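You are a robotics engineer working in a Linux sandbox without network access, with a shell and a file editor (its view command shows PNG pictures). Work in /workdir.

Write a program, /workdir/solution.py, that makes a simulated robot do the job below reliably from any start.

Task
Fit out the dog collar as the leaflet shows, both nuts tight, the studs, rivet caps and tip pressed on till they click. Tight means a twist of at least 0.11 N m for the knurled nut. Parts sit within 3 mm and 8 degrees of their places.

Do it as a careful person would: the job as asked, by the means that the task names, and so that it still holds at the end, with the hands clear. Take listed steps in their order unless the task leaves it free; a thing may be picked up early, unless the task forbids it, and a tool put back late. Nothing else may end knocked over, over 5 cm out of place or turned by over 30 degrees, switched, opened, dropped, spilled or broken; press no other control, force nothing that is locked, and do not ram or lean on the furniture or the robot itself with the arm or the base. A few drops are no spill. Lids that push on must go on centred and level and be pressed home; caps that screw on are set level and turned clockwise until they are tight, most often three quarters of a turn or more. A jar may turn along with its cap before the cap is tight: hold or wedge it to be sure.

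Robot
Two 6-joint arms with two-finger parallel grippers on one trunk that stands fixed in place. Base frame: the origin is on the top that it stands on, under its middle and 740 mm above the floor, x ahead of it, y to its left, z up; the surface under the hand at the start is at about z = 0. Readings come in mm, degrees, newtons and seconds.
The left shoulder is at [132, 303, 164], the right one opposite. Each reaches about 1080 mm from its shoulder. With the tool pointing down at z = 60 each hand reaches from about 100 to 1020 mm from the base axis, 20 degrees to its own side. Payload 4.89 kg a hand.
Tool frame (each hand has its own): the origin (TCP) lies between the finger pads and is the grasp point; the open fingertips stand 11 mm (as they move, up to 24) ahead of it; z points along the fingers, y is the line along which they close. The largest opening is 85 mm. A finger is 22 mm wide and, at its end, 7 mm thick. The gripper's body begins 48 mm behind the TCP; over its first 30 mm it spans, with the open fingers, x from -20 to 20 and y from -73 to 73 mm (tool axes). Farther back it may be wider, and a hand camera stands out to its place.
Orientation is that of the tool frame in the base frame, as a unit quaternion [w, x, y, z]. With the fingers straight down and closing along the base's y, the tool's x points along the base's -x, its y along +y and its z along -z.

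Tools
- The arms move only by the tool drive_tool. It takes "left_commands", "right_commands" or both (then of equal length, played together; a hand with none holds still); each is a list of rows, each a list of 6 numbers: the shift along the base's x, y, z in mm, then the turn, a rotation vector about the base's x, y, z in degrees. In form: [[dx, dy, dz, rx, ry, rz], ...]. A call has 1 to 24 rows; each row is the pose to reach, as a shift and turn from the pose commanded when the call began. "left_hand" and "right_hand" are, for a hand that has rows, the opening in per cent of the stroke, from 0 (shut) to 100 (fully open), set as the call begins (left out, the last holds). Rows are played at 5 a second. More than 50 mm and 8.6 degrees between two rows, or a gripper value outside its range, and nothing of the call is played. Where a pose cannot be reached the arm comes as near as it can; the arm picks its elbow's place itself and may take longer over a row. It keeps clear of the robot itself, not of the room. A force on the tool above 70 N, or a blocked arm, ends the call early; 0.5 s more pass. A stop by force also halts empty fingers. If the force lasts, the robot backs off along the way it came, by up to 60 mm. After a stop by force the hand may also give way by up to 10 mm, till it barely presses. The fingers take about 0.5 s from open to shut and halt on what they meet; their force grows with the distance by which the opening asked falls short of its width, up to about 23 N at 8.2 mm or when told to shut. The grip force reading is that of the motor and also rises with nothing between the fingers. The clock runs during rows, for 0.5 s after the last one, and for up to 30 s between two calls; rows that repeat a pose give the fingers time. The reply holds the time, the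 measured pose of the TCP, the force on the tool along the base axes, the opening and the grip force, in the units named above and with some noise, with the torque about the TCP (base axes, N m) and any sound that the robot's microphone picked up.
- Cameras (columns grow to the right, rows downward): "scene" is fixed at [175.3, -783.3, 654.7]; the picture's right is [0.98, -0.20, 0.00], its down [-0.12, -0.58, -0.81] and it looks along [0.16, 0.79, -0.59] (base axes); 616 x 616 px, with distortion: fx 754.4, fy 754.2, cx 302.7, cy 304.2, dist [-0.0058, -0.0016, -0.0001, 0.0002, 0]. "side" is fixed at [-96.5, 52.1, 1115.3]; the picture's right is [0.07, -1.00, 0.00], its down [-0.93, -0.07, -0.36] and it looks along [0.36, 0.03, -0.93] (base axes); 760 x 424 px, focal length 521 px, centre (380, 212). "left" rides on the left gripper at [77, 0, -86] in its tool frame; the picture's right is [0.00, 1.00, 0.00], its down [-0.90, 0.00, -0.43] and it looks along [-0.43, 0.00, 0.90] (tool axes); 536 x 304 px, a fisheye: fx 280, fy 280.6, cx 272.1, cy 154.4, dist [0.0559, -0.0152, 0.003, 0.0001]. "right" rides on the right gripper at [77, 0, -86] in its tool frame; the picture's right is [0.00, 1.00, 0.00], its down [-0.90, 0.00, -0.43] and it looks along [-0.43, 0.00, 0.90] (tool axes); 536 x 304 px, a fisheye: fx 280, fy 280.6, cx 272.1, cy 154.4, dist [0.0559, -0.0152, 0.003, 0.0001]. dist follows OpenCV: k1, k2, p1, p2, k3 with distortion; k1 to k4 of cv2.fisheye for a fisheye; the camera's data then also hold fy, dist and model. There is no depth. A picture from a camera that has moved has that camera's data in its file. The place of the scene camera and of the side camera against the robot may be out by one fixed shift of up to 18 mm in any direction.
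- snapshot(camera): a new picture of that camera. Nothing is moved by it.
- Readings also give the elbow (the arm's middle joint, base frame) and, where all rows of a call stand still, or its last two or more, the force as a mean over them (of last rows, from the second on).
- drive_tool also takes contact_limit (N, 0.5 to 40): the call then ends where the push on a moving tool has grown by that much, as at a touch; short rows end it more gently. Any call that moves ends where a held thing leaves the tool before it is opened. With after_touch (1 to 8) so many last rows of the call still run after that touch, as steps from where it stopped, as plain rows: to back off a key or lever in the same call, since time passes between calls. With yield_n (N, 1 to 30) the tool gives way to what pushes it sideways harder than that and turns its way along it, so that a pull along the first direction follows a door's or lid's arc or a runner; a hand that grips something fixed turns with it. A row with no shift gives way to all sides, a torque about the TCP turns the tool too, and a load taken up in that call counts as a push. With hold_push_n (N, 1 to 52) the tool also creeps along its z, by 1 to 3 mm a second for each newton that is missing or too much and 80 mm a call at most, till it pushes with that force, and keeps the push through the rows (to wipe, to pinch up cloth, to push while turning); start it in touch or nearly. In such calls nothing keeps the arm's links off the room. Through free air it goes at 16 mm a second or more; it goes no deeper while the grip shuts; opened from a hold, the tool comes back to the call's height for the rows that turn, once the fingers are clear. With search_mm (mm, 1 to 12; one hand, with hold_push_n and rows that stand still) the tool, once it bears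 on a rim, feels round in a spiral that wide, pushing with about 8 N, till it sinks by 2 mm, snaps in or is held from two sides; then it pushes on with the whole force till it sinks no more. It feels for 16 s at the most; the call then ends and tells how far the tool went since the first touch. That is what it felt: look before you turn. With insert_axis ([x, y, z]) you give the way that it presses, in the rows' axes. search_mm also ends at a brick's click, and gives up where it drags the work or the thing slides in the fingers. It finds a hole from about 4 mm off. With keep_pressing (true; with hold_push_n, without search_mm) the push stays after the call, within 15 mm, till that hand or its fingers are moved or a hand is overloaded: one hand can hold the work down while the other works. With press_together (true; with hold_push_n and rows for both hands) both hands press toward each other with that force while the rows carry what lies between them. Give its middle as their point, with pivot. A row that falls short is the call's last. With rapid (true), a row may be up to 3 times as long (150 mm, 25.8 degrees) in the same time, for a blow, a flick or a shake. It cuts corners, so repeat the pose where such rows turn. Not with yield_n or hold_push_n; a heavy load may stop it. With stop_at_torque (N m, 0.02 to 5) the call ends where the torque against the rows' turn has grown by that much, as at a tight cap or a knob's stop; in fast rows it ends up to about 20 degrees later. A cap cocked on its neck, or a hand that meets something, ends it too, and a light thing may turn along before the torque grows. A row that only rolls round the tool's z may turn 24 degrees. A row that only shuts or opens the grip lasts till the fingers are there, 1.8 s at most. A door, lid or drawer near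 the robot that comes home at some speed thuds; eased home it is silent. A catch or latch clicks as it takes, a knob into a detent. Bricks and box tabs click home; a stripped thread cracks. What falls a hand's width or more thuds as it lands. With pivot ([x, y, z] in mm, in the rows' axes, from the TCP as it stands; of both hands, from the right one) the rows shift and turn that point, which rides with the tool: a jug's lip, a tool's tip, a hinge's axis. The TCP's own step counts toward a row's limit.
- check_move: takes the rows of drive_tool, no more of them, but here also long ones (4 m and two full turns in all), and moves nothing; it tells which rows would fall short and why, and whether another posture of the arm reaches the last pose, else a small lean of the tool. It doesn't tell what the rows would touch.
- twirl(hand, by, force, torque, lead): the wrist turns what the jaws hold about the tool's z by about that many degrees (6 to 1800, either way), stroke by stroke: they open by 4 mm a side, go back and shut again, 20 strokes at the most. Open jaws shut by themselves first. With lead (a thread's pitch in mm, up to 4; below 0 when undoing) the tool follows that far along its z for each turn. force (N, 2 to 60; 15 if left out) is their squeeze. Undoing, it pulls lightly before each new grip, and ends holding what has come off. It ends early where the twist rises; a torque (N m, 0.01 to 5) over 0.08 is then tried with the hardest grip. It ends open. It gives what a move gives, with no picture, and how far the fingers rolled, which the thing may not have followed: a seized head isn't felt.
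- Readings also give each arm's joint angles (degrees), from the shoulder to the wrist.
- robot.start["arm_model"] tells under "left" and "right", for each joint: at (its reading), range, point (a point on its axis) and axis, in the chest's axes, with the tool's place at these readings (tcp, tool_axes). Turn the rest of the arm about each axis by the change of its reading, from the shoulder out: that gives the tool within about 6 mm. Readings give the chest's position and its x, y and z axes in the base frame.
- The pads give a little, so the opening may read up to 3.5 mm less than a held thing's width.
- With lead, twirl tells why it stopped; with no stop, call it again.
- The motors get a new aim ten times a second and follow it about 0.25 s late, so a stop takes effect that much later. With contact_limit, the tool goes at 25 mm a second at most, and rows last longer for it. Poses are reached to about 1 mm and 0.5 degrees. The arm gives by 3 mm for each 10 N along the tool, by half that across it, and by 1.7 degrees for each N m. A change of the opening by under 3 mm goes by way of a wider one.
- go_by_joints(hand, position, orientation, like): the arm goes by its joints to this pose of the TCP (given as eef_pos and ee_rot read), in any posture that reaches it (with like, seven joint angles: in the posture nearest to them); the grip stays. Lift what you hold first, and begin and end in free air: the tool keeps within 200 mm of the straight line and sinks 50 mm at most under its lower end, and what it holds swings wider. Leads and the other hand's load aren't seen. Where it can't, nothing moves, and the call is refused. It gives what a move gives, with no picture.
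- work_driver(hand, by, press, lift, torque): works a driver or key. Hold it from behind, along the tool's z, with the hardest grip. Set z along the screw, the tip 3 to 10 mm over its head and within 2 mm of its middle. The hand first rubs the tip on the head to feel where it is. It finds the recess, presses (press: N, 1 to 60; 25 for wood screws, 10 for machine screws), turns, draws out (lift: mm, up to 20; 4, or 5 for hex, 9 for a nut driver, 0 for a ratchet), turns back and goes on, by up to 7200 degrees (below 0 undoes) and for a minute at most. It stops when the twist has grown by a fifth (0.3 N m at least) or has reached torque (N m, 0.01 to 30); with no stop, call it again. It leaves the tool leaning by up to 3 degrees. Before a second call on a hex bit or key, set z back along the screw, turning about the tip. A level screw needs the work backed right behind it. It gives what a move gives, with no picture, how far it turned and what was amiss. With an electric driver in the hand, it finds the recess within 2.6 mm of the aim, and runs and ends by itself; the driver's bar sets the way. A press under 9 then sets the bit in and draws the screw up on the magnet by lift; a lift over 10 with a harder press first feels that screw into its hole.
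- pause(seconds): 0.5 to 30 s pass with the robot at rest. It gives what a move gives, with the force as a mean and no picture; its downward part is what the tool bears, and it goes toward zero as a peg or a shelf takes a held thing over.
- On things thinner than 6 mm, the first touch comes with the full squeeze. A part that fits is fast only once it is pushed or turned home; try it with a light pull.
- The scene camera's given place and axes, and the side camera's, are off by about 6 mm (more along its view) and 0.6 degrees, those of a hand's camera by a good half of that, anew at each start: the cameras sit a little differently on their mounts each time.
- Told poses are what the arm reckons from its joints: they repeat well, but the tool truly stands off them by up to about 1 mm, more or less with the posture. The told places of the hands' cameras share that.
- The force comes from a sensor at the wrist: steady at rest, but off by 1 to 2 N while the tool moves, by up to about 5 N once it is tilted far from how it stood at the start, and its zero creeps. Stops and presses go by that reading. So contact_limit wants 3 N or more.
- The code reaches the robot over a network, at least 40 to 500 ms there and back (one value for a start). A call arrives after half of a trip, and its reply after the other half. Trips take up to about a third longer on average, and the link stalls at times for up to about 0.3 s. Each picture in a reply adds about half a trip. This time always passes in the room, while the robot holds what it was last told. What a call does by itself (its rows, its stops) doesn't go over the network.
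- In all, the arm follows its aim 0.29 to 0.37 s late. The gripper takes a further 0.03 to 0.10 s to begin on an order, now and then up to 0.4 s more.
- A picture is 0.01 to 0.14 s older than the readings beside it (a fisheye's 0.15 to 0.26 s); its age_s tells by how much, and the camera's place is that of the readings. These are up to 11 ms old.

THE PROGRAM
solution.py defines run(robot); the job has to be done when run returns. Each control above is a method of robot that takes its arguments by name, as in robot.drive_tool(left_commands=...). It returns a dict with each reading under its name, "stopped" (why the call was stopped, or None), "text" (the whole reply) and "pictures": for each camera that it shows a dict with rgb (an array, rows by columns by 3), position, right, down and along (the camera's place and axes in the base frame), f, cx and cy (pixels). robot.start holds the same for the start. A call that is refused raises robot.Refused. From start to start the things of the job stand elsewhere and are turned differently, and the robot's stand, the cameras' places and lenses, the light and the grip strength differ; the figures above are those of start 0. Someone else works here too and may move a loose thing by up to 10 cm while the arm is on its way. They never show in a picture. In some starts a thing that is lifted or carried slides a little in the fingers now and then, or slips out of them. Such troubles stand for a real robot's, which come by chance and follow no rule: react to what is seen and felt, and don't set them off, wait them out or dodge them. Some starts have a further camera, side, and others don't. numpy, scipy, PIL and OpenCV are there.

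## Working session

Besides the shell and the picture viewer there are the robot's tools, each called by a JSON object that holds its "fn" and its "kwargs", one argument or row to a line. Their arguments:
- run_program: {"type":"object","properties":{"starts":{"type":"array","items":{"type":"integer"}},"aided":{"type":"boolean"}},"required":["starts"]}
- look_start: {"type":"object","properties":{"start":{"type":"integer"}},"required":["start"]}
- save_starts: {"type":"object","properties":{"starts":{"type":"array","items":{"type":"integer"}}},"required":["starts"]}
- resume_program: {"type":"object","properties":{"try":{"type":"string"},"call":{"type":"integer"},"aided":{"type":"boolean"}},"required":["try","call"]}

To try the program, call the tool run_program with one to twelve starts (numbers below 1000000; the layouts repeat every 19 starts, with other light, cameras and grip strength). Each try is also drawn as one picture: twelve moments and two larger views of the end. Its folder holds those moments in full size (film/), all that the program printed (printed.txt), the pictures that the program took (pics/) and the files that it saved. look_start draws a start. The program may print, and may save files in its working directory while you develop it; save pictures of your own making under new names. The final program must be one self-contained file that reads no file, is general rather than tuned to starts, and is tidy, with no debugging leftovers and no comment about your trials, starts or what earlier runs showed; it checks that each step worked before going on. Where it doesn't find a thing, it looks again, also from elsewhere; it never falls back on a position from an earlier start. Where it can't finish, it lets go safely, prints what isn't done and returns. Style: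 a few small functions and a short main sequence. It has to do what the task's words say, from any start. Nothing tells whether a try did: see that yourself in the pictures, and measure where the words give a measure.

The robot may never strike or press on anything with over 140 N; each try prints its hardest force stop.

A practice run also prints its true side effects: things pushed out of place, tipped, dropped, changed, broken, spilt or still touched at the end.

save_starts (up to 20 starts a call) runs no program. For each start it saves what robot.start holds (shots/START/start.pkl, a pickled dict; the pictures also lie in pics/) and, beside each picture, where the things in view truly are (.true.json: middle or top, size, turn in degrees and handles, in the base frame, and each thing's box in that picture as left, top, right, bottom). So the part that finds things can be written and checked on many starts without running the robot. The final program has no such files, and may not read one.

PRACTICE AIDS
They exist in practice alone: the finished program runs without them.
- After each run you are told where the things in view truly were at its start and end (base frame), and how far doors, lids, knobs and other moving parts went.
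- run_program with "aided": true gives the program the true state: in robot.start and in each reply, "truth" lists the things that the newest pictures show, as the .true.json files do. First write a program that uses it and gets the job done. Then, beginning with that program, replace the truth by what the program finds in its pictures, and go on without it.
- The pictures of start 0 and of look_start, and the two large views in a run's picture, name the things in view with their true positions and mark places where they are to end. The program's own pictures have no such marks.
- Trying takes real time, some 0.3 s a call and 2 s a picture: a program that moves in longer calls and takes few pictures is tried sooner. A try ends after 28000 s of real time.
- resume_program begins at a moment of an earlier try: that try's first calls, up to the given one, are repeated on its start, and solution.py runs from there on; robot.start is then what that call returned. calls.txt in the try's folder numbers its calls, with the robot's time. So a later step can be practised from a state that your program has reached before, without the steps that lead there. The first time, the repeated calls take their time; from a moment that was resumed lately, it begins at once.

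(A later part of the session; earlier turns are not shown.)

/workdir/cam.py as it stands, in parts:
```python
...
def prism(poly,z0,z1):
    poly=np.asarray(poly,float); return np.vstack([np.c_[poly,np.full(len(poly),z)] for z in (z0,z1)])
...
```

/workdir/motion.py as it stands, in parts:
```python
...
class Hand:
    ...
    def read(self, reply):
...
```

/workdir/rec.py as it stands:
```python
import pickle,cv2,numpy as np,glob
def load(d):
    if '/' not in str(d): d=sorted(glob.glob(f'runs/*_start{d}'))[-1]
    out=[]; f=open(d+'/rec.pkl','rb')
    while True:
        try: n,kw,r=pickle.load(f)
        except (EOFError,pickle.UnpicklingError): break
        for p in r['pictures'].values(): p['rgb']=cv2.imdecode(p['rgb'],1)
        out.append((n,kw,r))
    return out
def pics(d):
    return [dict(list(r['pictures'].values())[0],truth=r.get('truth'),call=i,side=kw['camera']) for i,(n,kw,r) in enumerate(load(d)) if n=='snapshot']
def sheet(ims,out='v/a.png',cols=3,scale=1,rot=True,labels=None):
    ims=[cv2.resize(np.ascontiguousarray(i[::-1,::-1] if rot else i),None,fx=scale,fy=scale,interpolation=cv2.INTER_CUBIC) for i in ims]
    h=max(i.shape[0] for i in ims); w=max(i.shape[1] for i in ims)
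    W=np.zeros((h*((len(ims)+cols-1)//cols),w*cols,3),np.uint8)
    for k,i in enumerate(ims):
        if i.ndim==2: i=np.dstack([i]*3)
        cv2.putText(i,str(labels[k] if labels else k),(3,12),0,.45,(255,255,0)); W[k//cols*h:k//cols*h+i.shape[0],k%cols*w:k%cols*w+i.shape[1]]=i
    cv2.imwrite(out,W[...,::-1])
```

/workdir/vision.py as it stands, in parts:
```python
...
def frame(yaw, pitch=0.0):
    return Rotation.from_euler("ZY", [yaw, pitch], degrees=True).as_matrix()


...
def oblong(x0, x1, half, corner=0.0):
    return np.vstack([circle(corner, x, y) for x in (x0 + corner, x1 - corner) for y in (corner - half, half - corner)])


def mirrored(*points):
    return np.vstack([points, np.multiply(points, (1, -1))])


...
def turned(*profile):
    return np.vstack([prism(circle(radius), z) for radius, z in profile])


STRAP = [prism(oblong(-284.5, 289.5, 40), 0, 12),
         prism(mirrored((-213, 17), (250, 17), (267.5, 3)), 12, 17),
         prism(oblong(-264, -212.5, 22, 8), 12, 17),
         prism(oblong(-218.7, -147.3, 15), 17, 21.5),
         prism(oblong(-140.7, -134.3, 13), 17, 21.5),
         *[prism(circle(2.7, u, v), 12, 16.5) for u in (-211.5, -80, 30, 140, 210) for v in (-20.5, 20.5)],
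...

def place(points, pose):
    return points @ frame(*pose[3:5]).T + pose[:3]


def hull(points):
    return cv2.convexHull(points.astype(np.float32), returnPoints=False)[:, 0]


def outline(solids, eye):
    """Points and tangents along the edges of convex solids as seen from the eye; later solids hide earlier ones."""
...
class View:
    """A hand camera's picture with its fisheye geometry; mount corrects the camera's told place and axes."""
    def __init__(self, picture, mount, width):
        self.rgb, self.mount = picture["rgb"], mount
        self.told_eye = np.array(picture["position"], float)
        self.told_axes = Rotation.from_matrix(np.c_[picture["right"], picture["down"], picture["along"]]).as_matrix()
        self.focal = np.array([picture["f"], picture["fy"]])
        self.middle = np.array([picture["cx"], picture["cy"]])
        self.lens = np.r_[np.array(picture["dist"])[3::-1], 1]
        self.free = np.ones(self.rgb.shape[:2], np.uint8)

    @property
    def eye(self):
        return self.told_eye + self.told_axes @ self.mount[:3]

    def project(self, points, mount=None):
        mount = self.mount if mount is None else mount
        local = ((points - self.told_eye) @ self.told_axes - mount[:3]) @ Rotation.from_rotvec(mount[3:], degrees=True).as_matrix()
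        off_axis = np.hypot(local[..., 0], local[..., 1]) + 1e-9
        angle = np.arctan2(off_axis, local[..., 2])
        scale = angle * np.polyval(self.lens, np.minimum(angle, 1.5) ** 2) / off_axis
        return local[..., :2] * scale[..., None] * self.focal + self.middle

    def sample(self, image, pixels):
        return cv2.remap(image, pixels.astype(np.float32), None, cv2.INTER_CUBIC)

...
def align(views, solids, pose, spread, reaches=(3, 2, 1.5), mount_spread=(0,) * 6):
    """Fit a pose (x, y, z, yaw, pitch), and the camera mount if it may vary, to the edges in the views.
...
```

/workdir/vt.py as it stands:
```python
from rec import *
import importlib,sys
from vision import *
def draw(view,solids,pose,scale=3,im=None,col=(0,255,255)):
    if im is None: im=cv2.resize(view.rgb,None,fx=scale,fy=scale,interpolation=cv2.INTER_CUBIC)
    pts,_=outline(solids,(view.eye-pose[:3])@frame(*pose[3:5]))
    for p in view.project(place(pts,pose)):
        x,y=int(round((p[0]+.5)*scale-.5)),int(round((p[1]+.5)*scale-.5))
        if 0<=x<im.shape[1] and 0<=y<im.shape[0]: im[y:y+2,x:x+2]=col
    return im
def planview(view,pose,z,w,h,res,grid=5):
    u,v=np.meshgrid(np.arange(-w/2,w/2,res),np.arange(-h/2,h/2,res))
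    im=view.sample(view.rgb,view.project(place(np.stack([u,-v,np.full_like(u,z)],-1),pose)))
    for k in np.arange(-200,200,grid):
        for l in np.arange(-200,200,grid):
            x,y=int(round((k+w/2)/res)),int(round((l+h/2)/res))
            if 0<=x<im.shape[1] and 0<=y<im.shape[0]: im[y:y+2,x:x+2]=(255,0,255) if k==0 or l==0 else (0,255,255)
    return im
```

```bash
cd /workdir && python - <<'E'
import re
s=open('vision.py').read()
s=s.replace('''        self.free = np.ones(self.rgb.shape[:2], np.uint8)
''','''        self.free = np.ones(self.rgb.shape[:2], np.uint8)
        self.tool_axes = self.told_axes @ CAMERA_AXES.T
        self.tcp = self.told_eye - self.tool_axes @ CAMERA_PLACE
        for side in (1, -1):
            finger = [(x, side * (width / 2 + y), finger_length(width) - back)
                      for x in (-12, 12) for y, back in ((0, 0), (8, 0), (18, 30), (0, 36), (45, 42), (55, 70), (0, 70))]
            self.hide(np.array(finger) @ self.tool_axes.T + self.tcp)

    def hide(self, solid):
        pixels = self.project(solid)
        cv2.fillConvexPoly(self.free, np.int32(pixels[hull(pixels)]), 0)
''')
s=s.replace('''def place(points''','''CAMERA_PLACE = np.array([76.5, 0, -85.6])
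CAMERA_AXES = Rotation.from_euler("YZ", [-25.5, 90], degrees=True).as_matrix()


def finger_length(width):
    """How far the fingertips stand ahead of the TCP at this opening."""
    return np.sqrt(57 ** 2 - (width / 2 - 6) ** 2) - 32.8


def place(points''')
open('vision.py','w').write(s)
E
python - <<'E'
from vt import *
np.set_printoptions(precision=3,suppress=True,linewidth=150)
from scipy.spatial.transform import Rotation as Rot
for s in (1,2,3,4,5,6):
    st=load(s)[0][2]
    for side in ('right','left'):
        p=st['pictures'][side]; q=st[side+'_ee_rot']; R=Rot.from_quat([*q[1:],q[0]]).as_matrix()
        A=R.T@np.c_[p['right'],p['down'],p['along']]
        print(s,side,(p['position']-st[side+'_eef_pos'])@R,Rot.from_matrix(A@CAMERA_AXES.T).as_rotvec(degrees=True),p['f'],p['fy'],p['cx'],p['cy'],p['dist'])
E
```

```text
1 right [ 77.1   0.7 -85.2] [-0.032  0.05   0.111] 280.0 280.6 272.1 154.4 [ 0.056 -0.015  0.003  0.   ]
1 left [ 76.5   0.6 -84.6] [-0.022  0.103  0.125] 280.0 280.6 272.1 154.4 [ 0.056 -0.015  0.003  0.   ]
2 right [ 77.471  -0.155 -85.445] [ 0.035 -0.055 -0.124] 280.0 280.6 272.1 154.4 [ 0.056 -0.015  0.003  0.   ]
2 left [ 77.371   0.2   -85.345] [ 0.023 -0.032 -0.061] 280.0 280.6 272.1 154.4 [ 0.056 -0.015  0.003  0.   ]
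3 right [ 76.5   0.3 -85.3] [-0.063 -0.012  0.052] 280.0 280.6 272.1 154.4 [ 0.056 -0.015  0.003  0.   ]
3 left [ 76.5   0.3 -85.5] [-0.016 -0.007  0.003] 280.0 280.6 272.1 154.4 [ 0.056 -0.015  0.003  0.   ]
4 right [ 76.6  -0.2 -85.8] [-0.033  0.057 -0.013] 280.0 280.6 272.1 154.4 [ 0.056 -0.015  0.003  0.   ]
4 left [ 76.8  -0.3 -85.5] [ 0.001  0.057 -0.003] 280.0 280.6 272.1 154.4 [ 0.056 -0.015  0.003  0.   ]
5 right [ 76.9    -0.029 -85.3  ] [ 0.076 -0.025  0.088] 280.0 280.6 272.1 154.4 [ 0.056 -0.015  0.003  0.   ]
5 left [ 77.1  -0.3 -85. ] [0.024 0.006 0.057] 280.0 280.6 272.1 154.4 [ 0.056 -0.015  0.003  0.   ]
6 right [ 76.301   0.447 -85.   ] [ 0.071 -0.02  -0.053] 280.0 280.6 272.1 154.4 [ 0.056 -0.015  0.003  0.   ]
6 left [ 76.5   0.8 -85.1] [ 0.09  -0.063 -0.077] 280.0 280.6 272.1 154.4 [ 0.056 -0.015  0.003  0.   ]
```

```bash
cd /workdir && python - <<'E'
from vt import *
np.set_printoptions(precision=2,suppress=True,linewidth=150)
from scipy.spatial.transform import Rotation as Rot
for run in ('runs/012_start19','runs/012_start38','runs/012_start57','runs/011_start1','runs/011_start2'):
    L=load(run); D=[]
    for i,(n,kw,r) in enumerate(L):
        if n!='snapshot': continue
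        p=r['pictures']['right']; st=L[i-1][2]; q=st['right_ee_rot']; R=Rot.from_quat([*q[1:],q[0]]).as_matrix()
        A=R.T@np.c_[p['right'],p['down'],p['along']]
        D.append(np.r_[(p['position']-st['right_eef_pos'])@R,Rot.from_matrix(A@CAMERA_AXES.T).as_rotvec(degrees=True)])
    D=np.array(D); print(run,D.mean(0),D.std(0))
    if run.endswith('19'): print(D[:8]); print(L[6][2]['text'], L[7][2]['text'], L[6][2]['right_ee_rot'])
E
```

```text
runs/012_start19 [ 76.72  -0.01 -85.26   0.     0.    -0.07] [0.6  0.46 0.2  0.05 0.04 0.04]
[[ 76.5    0.27 -84.9    0.06   0.01  -0.07]
 [ 76.52  -0.6  -85.39  -0.03   0.01  -0.13]
 [ 77.12  -0.45 -85.42   0.01   0.13  -0.09]
 [ 75.93  -0.64 -85.42   0.02  -0.01  -0.1 ]
 [ 77.13   0.55 -85.03   0.06  -0.04  -0.05]
 [ 76.4    0.28 -85.1    0.09   0.03  -0.08]
 [ 76.42  -0.46 -85.33  -0.04  -0.01  -0.04]
 [ 77.33  -0.36 -84.91  -0.1    0.02  -0.05]]
clock: 14.1
left_eef_pos: [-75.5, 246.1, 540.4]
left_ee_rot: [0.001, 0.707, 0.708, -0.001]
left_force: [-0.2, -0.1, -0.7]
left_moment: [0.01, -0.05, 0.0]
left_width: 85.2
left_grasp_force: 0.1
left_joint angles: [90.5, -31.6, 0.0, 80.8, 49.4, 90.0, 0.7]
left_elbow: [54.9, 643.0, 526.1]
right_eef_pos: [345.5, 200.4, 69.6]
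right_ee_rot: [0.0, 0.0, 1.0, 0.001]
right_force: [-0.4, 0.2, -0.1]
right_moment: [-0.03, -0.02, 0.0]
right_width: 85.2
right_grasp_force: 0.0
right_joint angles: [54.0, 33.7, 0.0, 88.0, 121.8, 90.0, 53.9]
right_elbow: [192.9, -224.8, 518.0]
right joints allow a turn about the tool's z of: [120.0, -230.0]
chest position: [0.1, 0.1, 163.9]
chest axes: [[1.0, 0.0, 0.0], [0.0, 1.0, 0.0], [0.0, 0.0, 1.0]] taken [0.0, 0.0, 1.0, 0.001]
runs/012_start38 [ 76.67  -0.03 -85.38   0.     0.02   0.02] [0.35 0.35 0.16 0.03 0.03 0.05]
runs/012_start57 [ 76.88   0.14 -85.05   0.03   0.03  -0.02] [0.49 0.36 0.23 0.09 0.07 0.06]
runs/011_start1 [ 76.27   0.61 -85.26  -0.03   0.02   0.09] [0.24 0.19 0.25 0.07 0.04 0.03]
runs/011_start2 [ 76.86   0.15 -85.06   0.09  -0.02  -0.06] [0.34 0.26 0.21 0.14 0.05 0.05]
```

```bash
cd /workdir && python - <<'E'
from vt import *
np.set_printoptions(precision=2,suppress=True,linewidth=170)
from scipy.spatial.transform import Rotation as Rot
for run in ('runs/012_start19','runs/012_start38'):
    L=load(run); D=[]; cmd=np.array(L[0][2]['right_eef_pos'],float)
    for i,(n,kw,r) in enumerate(L[:38]):
        if 'right_commands' in kw: cmd=cmd+kw['right_commands'][-1][:3]; rd=np.array(r['right_eef_pos']); q=r['right_ee_rot']
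        if n!='snapshot': continue
        p=r['pictures']['right']; R=np.c_[p['right'],p['down'],p['along']]@CAMERA_AXES.T
        tc=p['position']-R@[76.7,0,-85.3]
        print(cmd,'reading',rd-cmd,'camera',tc-cmd)
E
```

```text
[345.2 199.8  69.7] reading [ 0.3  0.6 -0.1] camera [ 0.48  0.87 -0.52]
[344.9 199.7  69.7] reading [-0.1  0.1 -0.7] camera [ 0.28  0.26 -0.63]
[345.3 200.2  69.7] reading [ 0.4 -0.4  0.1] camera [ 1.02 -0.05  0.04]
[345.1 200.1  70.2] reading [-0.6  0.1 -0.5] camera [-0.06  0.87 -0.72]
[345.1 200.1  70.3] reading [ 0.5 -0.3 -0.2] camera [ 0.25  0.23 -0.54]
[270.4  50.5  37.9] reading [-0.2  0.   0.1] camera [ 0.06  0.25 -0.14]
[270.1  49.4  38.2] reading [-0.2 -0.1 -0.6] camera [ 0.15  0.19 -0.56]
[269.9  49.9  38.1] reading [0.4 0.4 0.6] camera [ 0.54  0.09 -0.12]
[269.7  50.4  37.5] reading [ 0.  -0.2  0.2] camera [ 0.91  0.18 -0.04]
[269.8  50.3  37.8] reading [-0.6 -0.2  0.1] camera [-0.08  0.97 -0.36]
[344.9 199.8  70.1] reading [0.7 0.5 0.3] camera [0.52 0.66 0.42]
[345.1 199.7  69.6] reading [0.2 0.2 0.5] camera [0.83 0.22 0.34]
[344.6 199.8  69.5] reading [-0.6  0.4  0.3] camera [0.05 0.53 0.28]
[344.9 199.9  69.5] reading [-0.1 -0.2 -0.5] camera [-0.1   0.01 -0.57]
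[345.2 199.5  69.8] reading [-0.2  0.1 -0.6] camera [-0.37  0.12 -0.27]
[202.8 299.6  55.5] reading [ 0.4  0.7 -0.5] camera [ 0.42  0.97 -0.32]
[202.6 299.5  55.3] reading [ 0.3  0.3 -0.1] camera [ 0.84  0.31 -0.2 ]
[202.9 299.7  55. ] reading [-0.1  0.3  0. ] camera [ 0.49 -0.16 -0.02]
[202.7 299.6  55.2] reading [ 0.7  0.5 -0.4] camera [ 0.82  0.97 -0.55]
[202.9 299.8  54.8] reading [-0.5 -0.2 -0.2] camera [-0.03  0.06 -0.28]
[202.8 299.7  54.9] reading [-0.1 -0.1  0.3] camera [-0.18 -0.    0.07]
```

```bash
cd /workdir && python - <<'E'
from vt import *
np.set_printoptions(precision=2,suppress=True,linewidth=170)
from scipy.spatial.transform import Rotation as Rot
import cam
def variants(p,st):
    q=st['right_ee_rot']; R=Rot.from_quat([*q[1:],q[0]]).as_matrix()
    R2=np.c_[p['right'],p['down'],p['along']]@CAMERA_AXES.T
    return p,dict(p,position=st['right_eef_pos']+R2@[76.7,0,-85.3])
sets={}
for s in (19,38,57):
    L=load(f'runs/012_start{s}'); sets[s]=[variants(r['pictures']['right'],L[i-1][2]) for i,(n,kw,r) in enumerate(L) if n=='snapshot'][:5]
import glob
sets[0]=[]
for k in range(17):
    r=pickle.load(open(f'runs/004_start0/s{k:02d}.pkl','rb'))
    if 'reading' in r: sets[0].append(variants(r['pictures']['right'],r['reading']))
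for s,S in sets.items():
    if not S: continue
    for k in (0,1):
        m=np.zeros(6); V=[View(p[k],m,85) for p in S]
        pose,q=align(V,STRAP,np.array([345.,50,-1,-90,0]),[3,3,1,1,0],(9,7,5,3,2,1.5,1.5),[4,4,4,.4,.4,.4])
        D=np.array([align([v],STRAP,pose,[1,1,.5,.1,0])[0] for v in V])
        print(s,'cam' if k==0 else 'tcp',pose,m,round(q,3),D.std(0))
E
```

```text
19 cam [345.74  50.73  -1.09 -89.72   0.  ] [ 3.55 -0.81  3.5  -0.4   0.48  0.08] 0.715 [0.14 0.16 0.14 0.03 0.  ]
19 tcp [344.87  50.36   0.02 -89.93   0.  ] [ 3.82 -0.98  2.61 -0.54  0.38  0.26] 0.712 [0.13 0.24 0.21 0.04 0.  ]
38 cam [345.92  50.28  -0.69 -90.04   0.  ] [-1.29 -3.9   2.47 -0.21 -0.27 -0.24] 0.685 [0.16 0.13 0.25 0.04 0.  ]
38 tcp [346.12  50.09  -0.48 -89.8    0.  ] [-1.62 -3.51  1.97 -0.03 -0.16 -0.39] 0.695 [0.11 0.19 0.24 0.05 0.  ]
57 cam [345.03  49.65  -1.7  -90.13   0.  ] [ 2.31 -0.99 -3.34 -0.42 -0.13  0.16] 0.737 [0.05 0.16 0.2  0.04 0.  ]
57 tcp [345.54  49.77  -1.05 -90.06   0.  ] [ 2.22 -1.14 -3.75 -0.45 -0.1   0.08] 0.747 [0.11 0.12 0.13 0.03 0.  ]
0 cam [345.16  50.44  -1.36 -90.     0.  ] [ 2.46 -2.74  1.82  0.08  0.09  0.05] 0.748 [0.1  0.22 0.23 0.02 0.  ]
0 tcp [344.7   50.06  -0.45 -90.02   0.  ] [ 2.37 -2.42  0.86  0.09  0.09  0.06] 0.747 [0.11 0.17 0.2  0.02 0.  ]
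```

```bash
cd /workdir && sed -i 's/76.5, 0, -85.6/76.7, 0, -85.3/' vision.py && python - <<'E'
from vt import *
import cam
M={}
for s in (19,38,57):
    m=np.zeros(6); V=[View(p,m,85) for p in pics(f'runs/012_start{s}')[:5]]
    align(V,STRAP,np.array([345.,50,-1,-90,0]),[3,3,1,1,0],(9,7,5,3,2,1.5,1.5),[4,4,4,.4,.4,.4]); M[s]=m
pickle.dump(M,open('mounts.pkl','wb'))
V=[View(p,M[38],85) for p in pics('runs/012_start38')]
T=[View(cam.load(f'runs/010_start57/tip{k}.pkl').r['pictures']['right'],M[57],85) for k in range(7)]
ims=[planview(V[8],np.array([201,323,0,-85,0.]),15.5,60,60,.125),planview(V[8],np.array([206,259,0,-85,0.]),15.5,60,60,.125),planview(T[1],np.array([248,-104,0,-149,11.]),8.5,60,60,.125)]
ims2=[planview(V[15],np.array([241,184,0,-85,0.]),18,112,50,.155),planview(V[15],np.array([186,179,0,-85,0.]),16,112,50,.155)]
a=np.hstack(ims); b=np.hstack(ims2)[:,:1440]
c=np.hstack([cv2.resize(cv2.getRectSubPix(T[k].rgb,(120,90),tuple(map(float,T[k].project(np.array([248,-104,5.])))))[::-1,::-1],None,fx=6,fy=6,interpolation=cv2.INTER_CUBIC) for k in (3,6)])
cv2.imwrite('v/a.png',np.vstack([a,b,c])[...,::-1])
E
```

```text
(no output)
```

View /workdir/v/a.png

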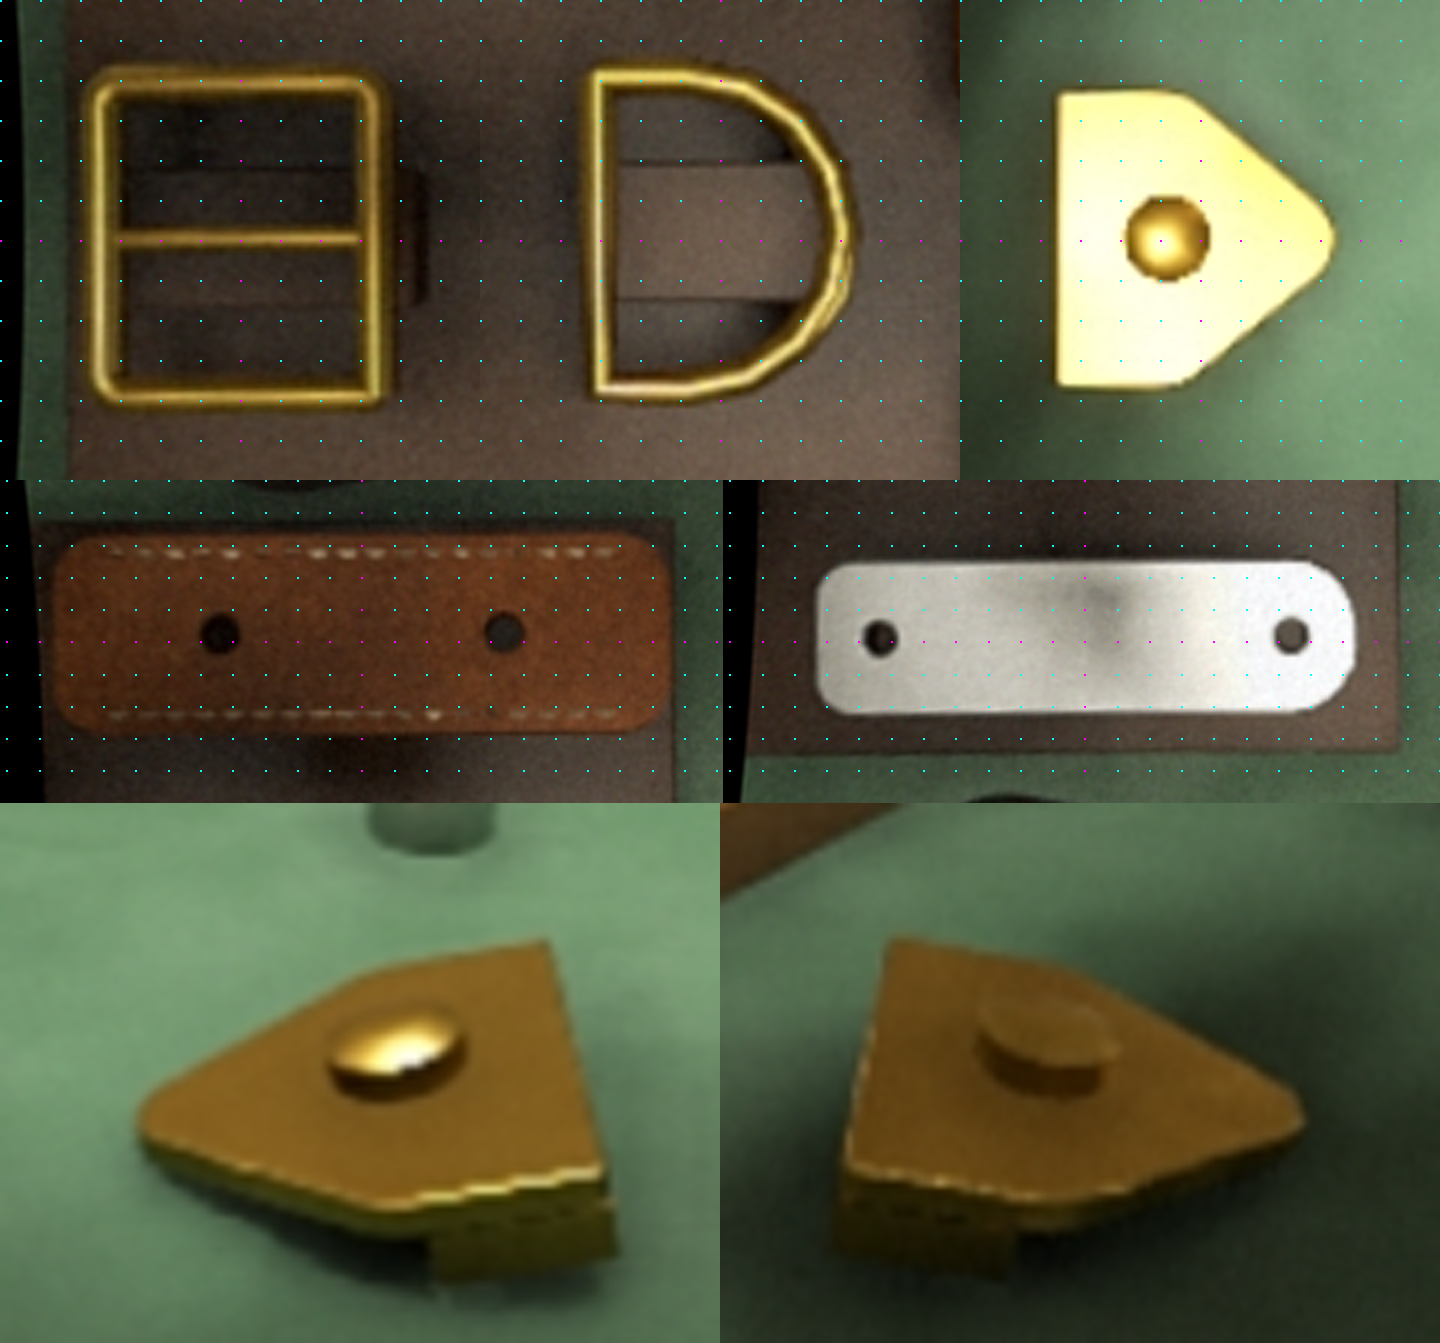

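```bash
cd /workdir && cat > shapefit.py <<'E'
from vt import *
import cam
from scipy.optimize import minimize
np.set_printoptions(precision=2,suppress=True,linewidth=170)
M=pickle.load(open('mounts.pkl','rb'))
def prep(v):
    f=np.log(cv2.GaussianBlur(v.rgb.astype(np.float32),(0,0),.7)+15); f=f-.5*f.mean(2,keepdims=True)
    v.gx=cv2.Sobel(f,-1,1,0)/8; v.gy=cv2.Sobel(f,-1,0,1)/8; return v
def score(V,solids,pose):
    t=0
    for v in V:
        pts,tn=outline(solids,(v.eye-pose[:3])@frame(*pose[3:5])); px=v.project(place(pts,pose)); a=v.project(place(pts+.1*tn,pose))-px; a/=np.linalg.norm(a,axis=1,keepdims=True)
        g=v.sample(v.gx,px[:,None])[:,0]*a[:,1:]-v.sample(v.gy,px[:,None])[:,0]*a[:,:1]
        t+=np.mean(np.sqrt(np.linalg.norm(g,axis=1))*v.sample(v.free,px[:,None])[:,0])
    return t/len(V)
def fit(V,model,p0,pose,free):
    names=list(p0); x=np.r_[[p0[n] for n in names],pose].astype(float); n=len(names); idx=list(range(n))+[n+k for k in free]
    f=lambda x:score(V,model(**dict(zip(names,x[:n]))),x[n:])
    for st in (.6,.6,.4,.4,.25,.25,.15):
        for i in idx:
            d=np.array([-2,-1,0,1,2])*st; y=np.array([f(x+np.eye(len(x))[i]*k) for k in d]); c=np.polyfit(d,y,2)
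            x[i]+=np.clip(-c[1]/2/c[0],-st,st) if c[0]<0 else d[np.argmax(y)]/2
    print({k:round(float(v),2) for k,v in zip(names,x)},x[n:],round(f(x),3)); return model(**dict(zip(names,x[:n]))),x[n:]
def crop(v,solids,pose,w=60,h=60,scale=5):
    im=draw(v,solids,pose,scale); c=(v.project(pose[:3]+[0,0,6])+.5)*scale
    return cv2.getRectSubPix(im,(w*scale,h*scale),tuple(map(float,np.round(c))))
if __name__=='__main__':
    P=[prep(View(p,M[19],85)) for p in pics('runs/012_start19')]; ims=[]
    def rnd(r,h,r2,h2): return [turned((r,0),(r,h),(r2,h2))]+[turned((r,h))]
    def stone(r,h,rs,hs): return [turned((r,0),(r,h)),turned((r,h)),turned(*[(rs*np.cos(a),h+(hs-h)*np.sin(a)) for a in np.linspace(0,1.5,6)])]
    def cone(r,h,rb,rt,ht): return [turned((r,0),(r,h)),turned((r,h)),turned((rb,h+.5),(rt,ht))]
    for g,xy,model,p0 in ((0,(276,66),rnd,dict(r=9,h=8.5,r2=6,h2=10)),(0,(260,30),rnd,dict(r=6,h=8,r2=4.5,h2=9.7)),(1,(200,-2),stone,dict(r=7.3,h=7.5,rs=6.3,hs=13)),(1,(221,-41),stone,dict(r=7.3,h=7.5,rs=6.3,hs=13)),(2,(418,0),cone,dict(r=7,h=7.5,rb=6.3,rt=1.2,ht=18))):
        V=P[5+5*g:10+5*g]; S,pose=fit(V,model,p0,np.r_[xy,0,0,0],[0,1,2]); ims+=[crop(v,S,pose) for v in V]
    sheet(ims,cols=5)
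    T=[prep(View(cam.load(f'runs/010_start57/tip{k}.pkl').r['pictures']['right'],M[57],85)) for k in range(7)]
    def tip(b,hw,k,n1,w1,n,t,sk,rd,hd):
        o=mirrored((b,hw),(k,hw),(n1,w1),(n,.5))
        return [prism(oblong(b,b+13,hw+.3),-sk,0)]*0+[prism(o,0,t),prism(o,t),turned((rd,t),(rd,hd)),turned((rd,hd))]
    S,pose=fit(T,tip,dict(b=-14,hw=18.6,k=1.5,n1=19.5,w1=3.5,n=21,t=3.5,sk=4,rd=5.2,hd=6.5),np.array([251.5,-102,2.5,-149,11]),[0,1,2,3,4])
    sheet([crop(v,S,pose,110,100,4) for v in T],'v/b.png',cols=4)
E
python shapefit.py
```

```text
{'r': 9.02, 'h': 7.78, 'r2': 5.7, 'h2': 8.65} [276.54  67.04  -0.69   0.     0.  ] 0.448
{'r': 5.85, 'h': 6.95, 'r2': 4.19, 'h2': 8.66} [260.13  30.81  -0.75   0.     0.  ] 0.445
{'r': 6.02, 'h': 7.07, 'rs': 5.87, 'hs': 12.29} [199.56  -1.21   0.02   0.     0.  ] 0.455
{'r': 6.13, 'h': 6.93, 'rs': 5.84, 'hs': 11.9} [220.94 -40.27   0.21   0.     0.  ] 0.497
{'r': 7.11, 'h': 7.12, 'rb': 7.06, 'rt': 0.01, 'ht': 19.38} [417.8    0.87  -0.88   0.     0.  ] 0.331
{'b': -13.91, 'hw': 19.06, 'k': 1.73, 'n1': 20.26, 'w1': 4.06, 'n': 21.65, 't': 2.58, 'sk': 4.4, 'rd': 5.18, 'hd': 5.57} [ 251.36 -102.33    2.77 -149.51   10.91] 0.453
```

View /workdir/v/b.png

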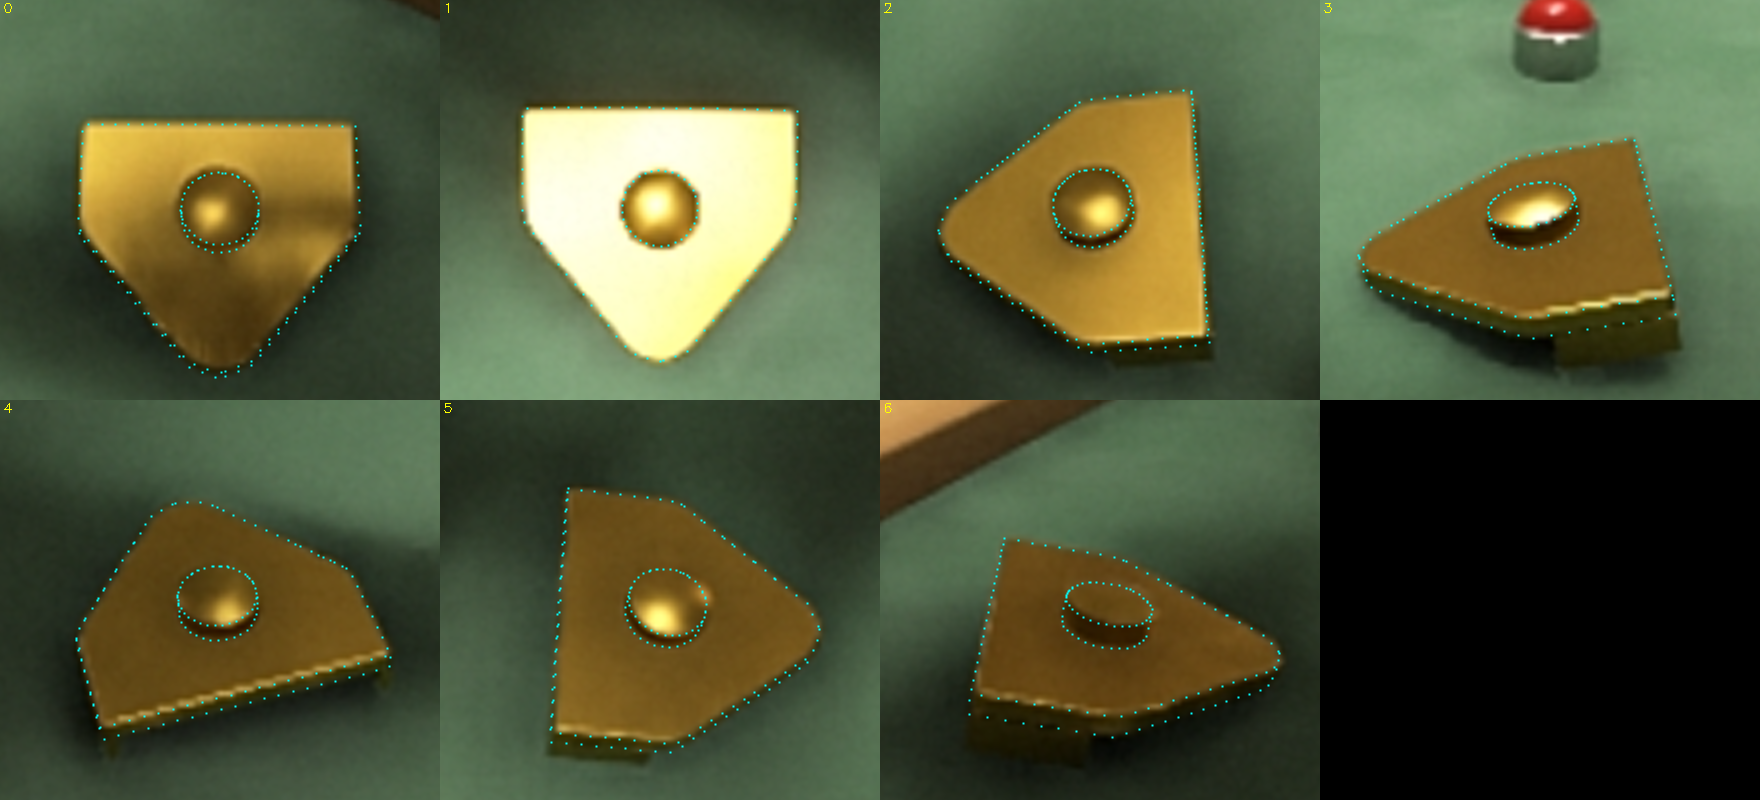

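```bash
cd /workdir
python - <<'E'
from vt import *
np.set_printoptions(precision=2,suppress=True,linewidth=170)
import collections
# colour of materials in log chromaticity, from survey pictures (coarse positions from truth)
for s in (1,2,3,4,5,6):
    P=pics(f'runs/011_start{s}'); D=collections.defaultdict(list)
    for p in P:
        v=View(p,np.zeros(6),85); f=np.log(v.rgb.astype(np.float32)+6); ch=np.dstack([f[...,0]-f[...,1],f[...,2]-f[...,1],f[...,1]])
        g=(ch[...,0]<-.1)&(ch[...,1]<-.1); D['table'].append(np.median(ch[g],0))
        for t in p['truth']:
            n=t['name']; c=np.array(t['centre'])
            if np.linalg.norm(c[:2]-v.eye[:2])>220: continue
            if n in('cover tab','name plate','strap tip','parts rest'):
                px=v.project(c[None,None]+np.random.uniform(-4,4,(1,30,3))*[1,1,0])
                if v.sample(v.free,px).min(): D[n].append(np.median(v.sample(ch,px)[0],0))
            if n=='collar strap':
                for nm,pts in(('wood',[(u,w,12) for u in range(-100,100,10) for w in(-31,31)]),('leather',[(u,w,17) for u in range(-100,100,10) for w in(-7,7)])):
                    D[nm].append(np.median(v.sample(ch,v.project(place(np.array(pts,float),np.r_[c[:2],0,t['yaw'],0]))[None])[0],0))
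    print(s,' '.join(f'{k[:6]}{np.median(x,0)}' for k,x in sorted(D.items())))
print(P[0]['truth'][0])
E
```

```text
1 cover [ 0.45 -0.35  4.89] leathe[ 0.52 -0.36  4.48] name p[-0.01  0.01  5.42] parts [ 0.13 -0.38  4.93] strap [ 0.18 -0.83  5.11] table[-0.19 -0.27  4.99] wood[ 0.2  -0.39  5.28]
2 cover [ 0.36 -0.35  5.02] leathe[ 0.37 -0.25  4.14] name p[0.   0.   5.56] parts [ 0.06 -0.31  5.04] strap [ 0.07 -0.39  5.26] table[-0.3  -0.17  4.95] wood[ 0.18 -0.35  4.9 ]
3 cover [ 0.49 -0.42  4.95] leathe[ 0.26 -0.14  2.18] name p[ 0.06 -0.02  5.48] parts [ 0.23 -0.2   4.95] strap [ 0.18 -0.5   5.21] table[-0.16 -0.23  5.02] wood[ 0.23 -0.28  3.32]
4 cover [ 0.54 -0.57  4.84] leathe[ 0.26 -0.19  2.14] name p[ 0.   -0.01  5.56] parts [ 0.19 -0.22  5.11] strap [ 0.01 -0.15  5.56] table[-0.15 -0.31  4.96] wood[ 0.25 -0.34  3.63]
5 cover [ 0.56 -0.62  4.86] leathe[ 0.48 -0.27  4.59] name p[ 0.03 -0.02  5.53] parts [ 0.23 -0.27  4.86] strap [ 0.23 -0.58  4.96] table[-0.15 -0.25  4.91] wood[ 0.21 -0.35  5.3 ]
6 cover [ 0.49 -0.5   4.98] leathe[ 0.37 -0.29  3.17] name p[0.   0.   5.56] parts [ 0.17 -0.28  5.  ] strap [ 0.15 -0.79  5.39] table[-0.16 -0.33  5.04] wood[ 0.19 -0.32  3.41]
{'name': 'buckle', 'centre': [257.0, 20.0, 16.0], 'size': [39.0, 44.0, 5.0], 'yaw': -89.0, 'tilt': 0, 'foot_top_z': [13.0, 18.0]}
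```

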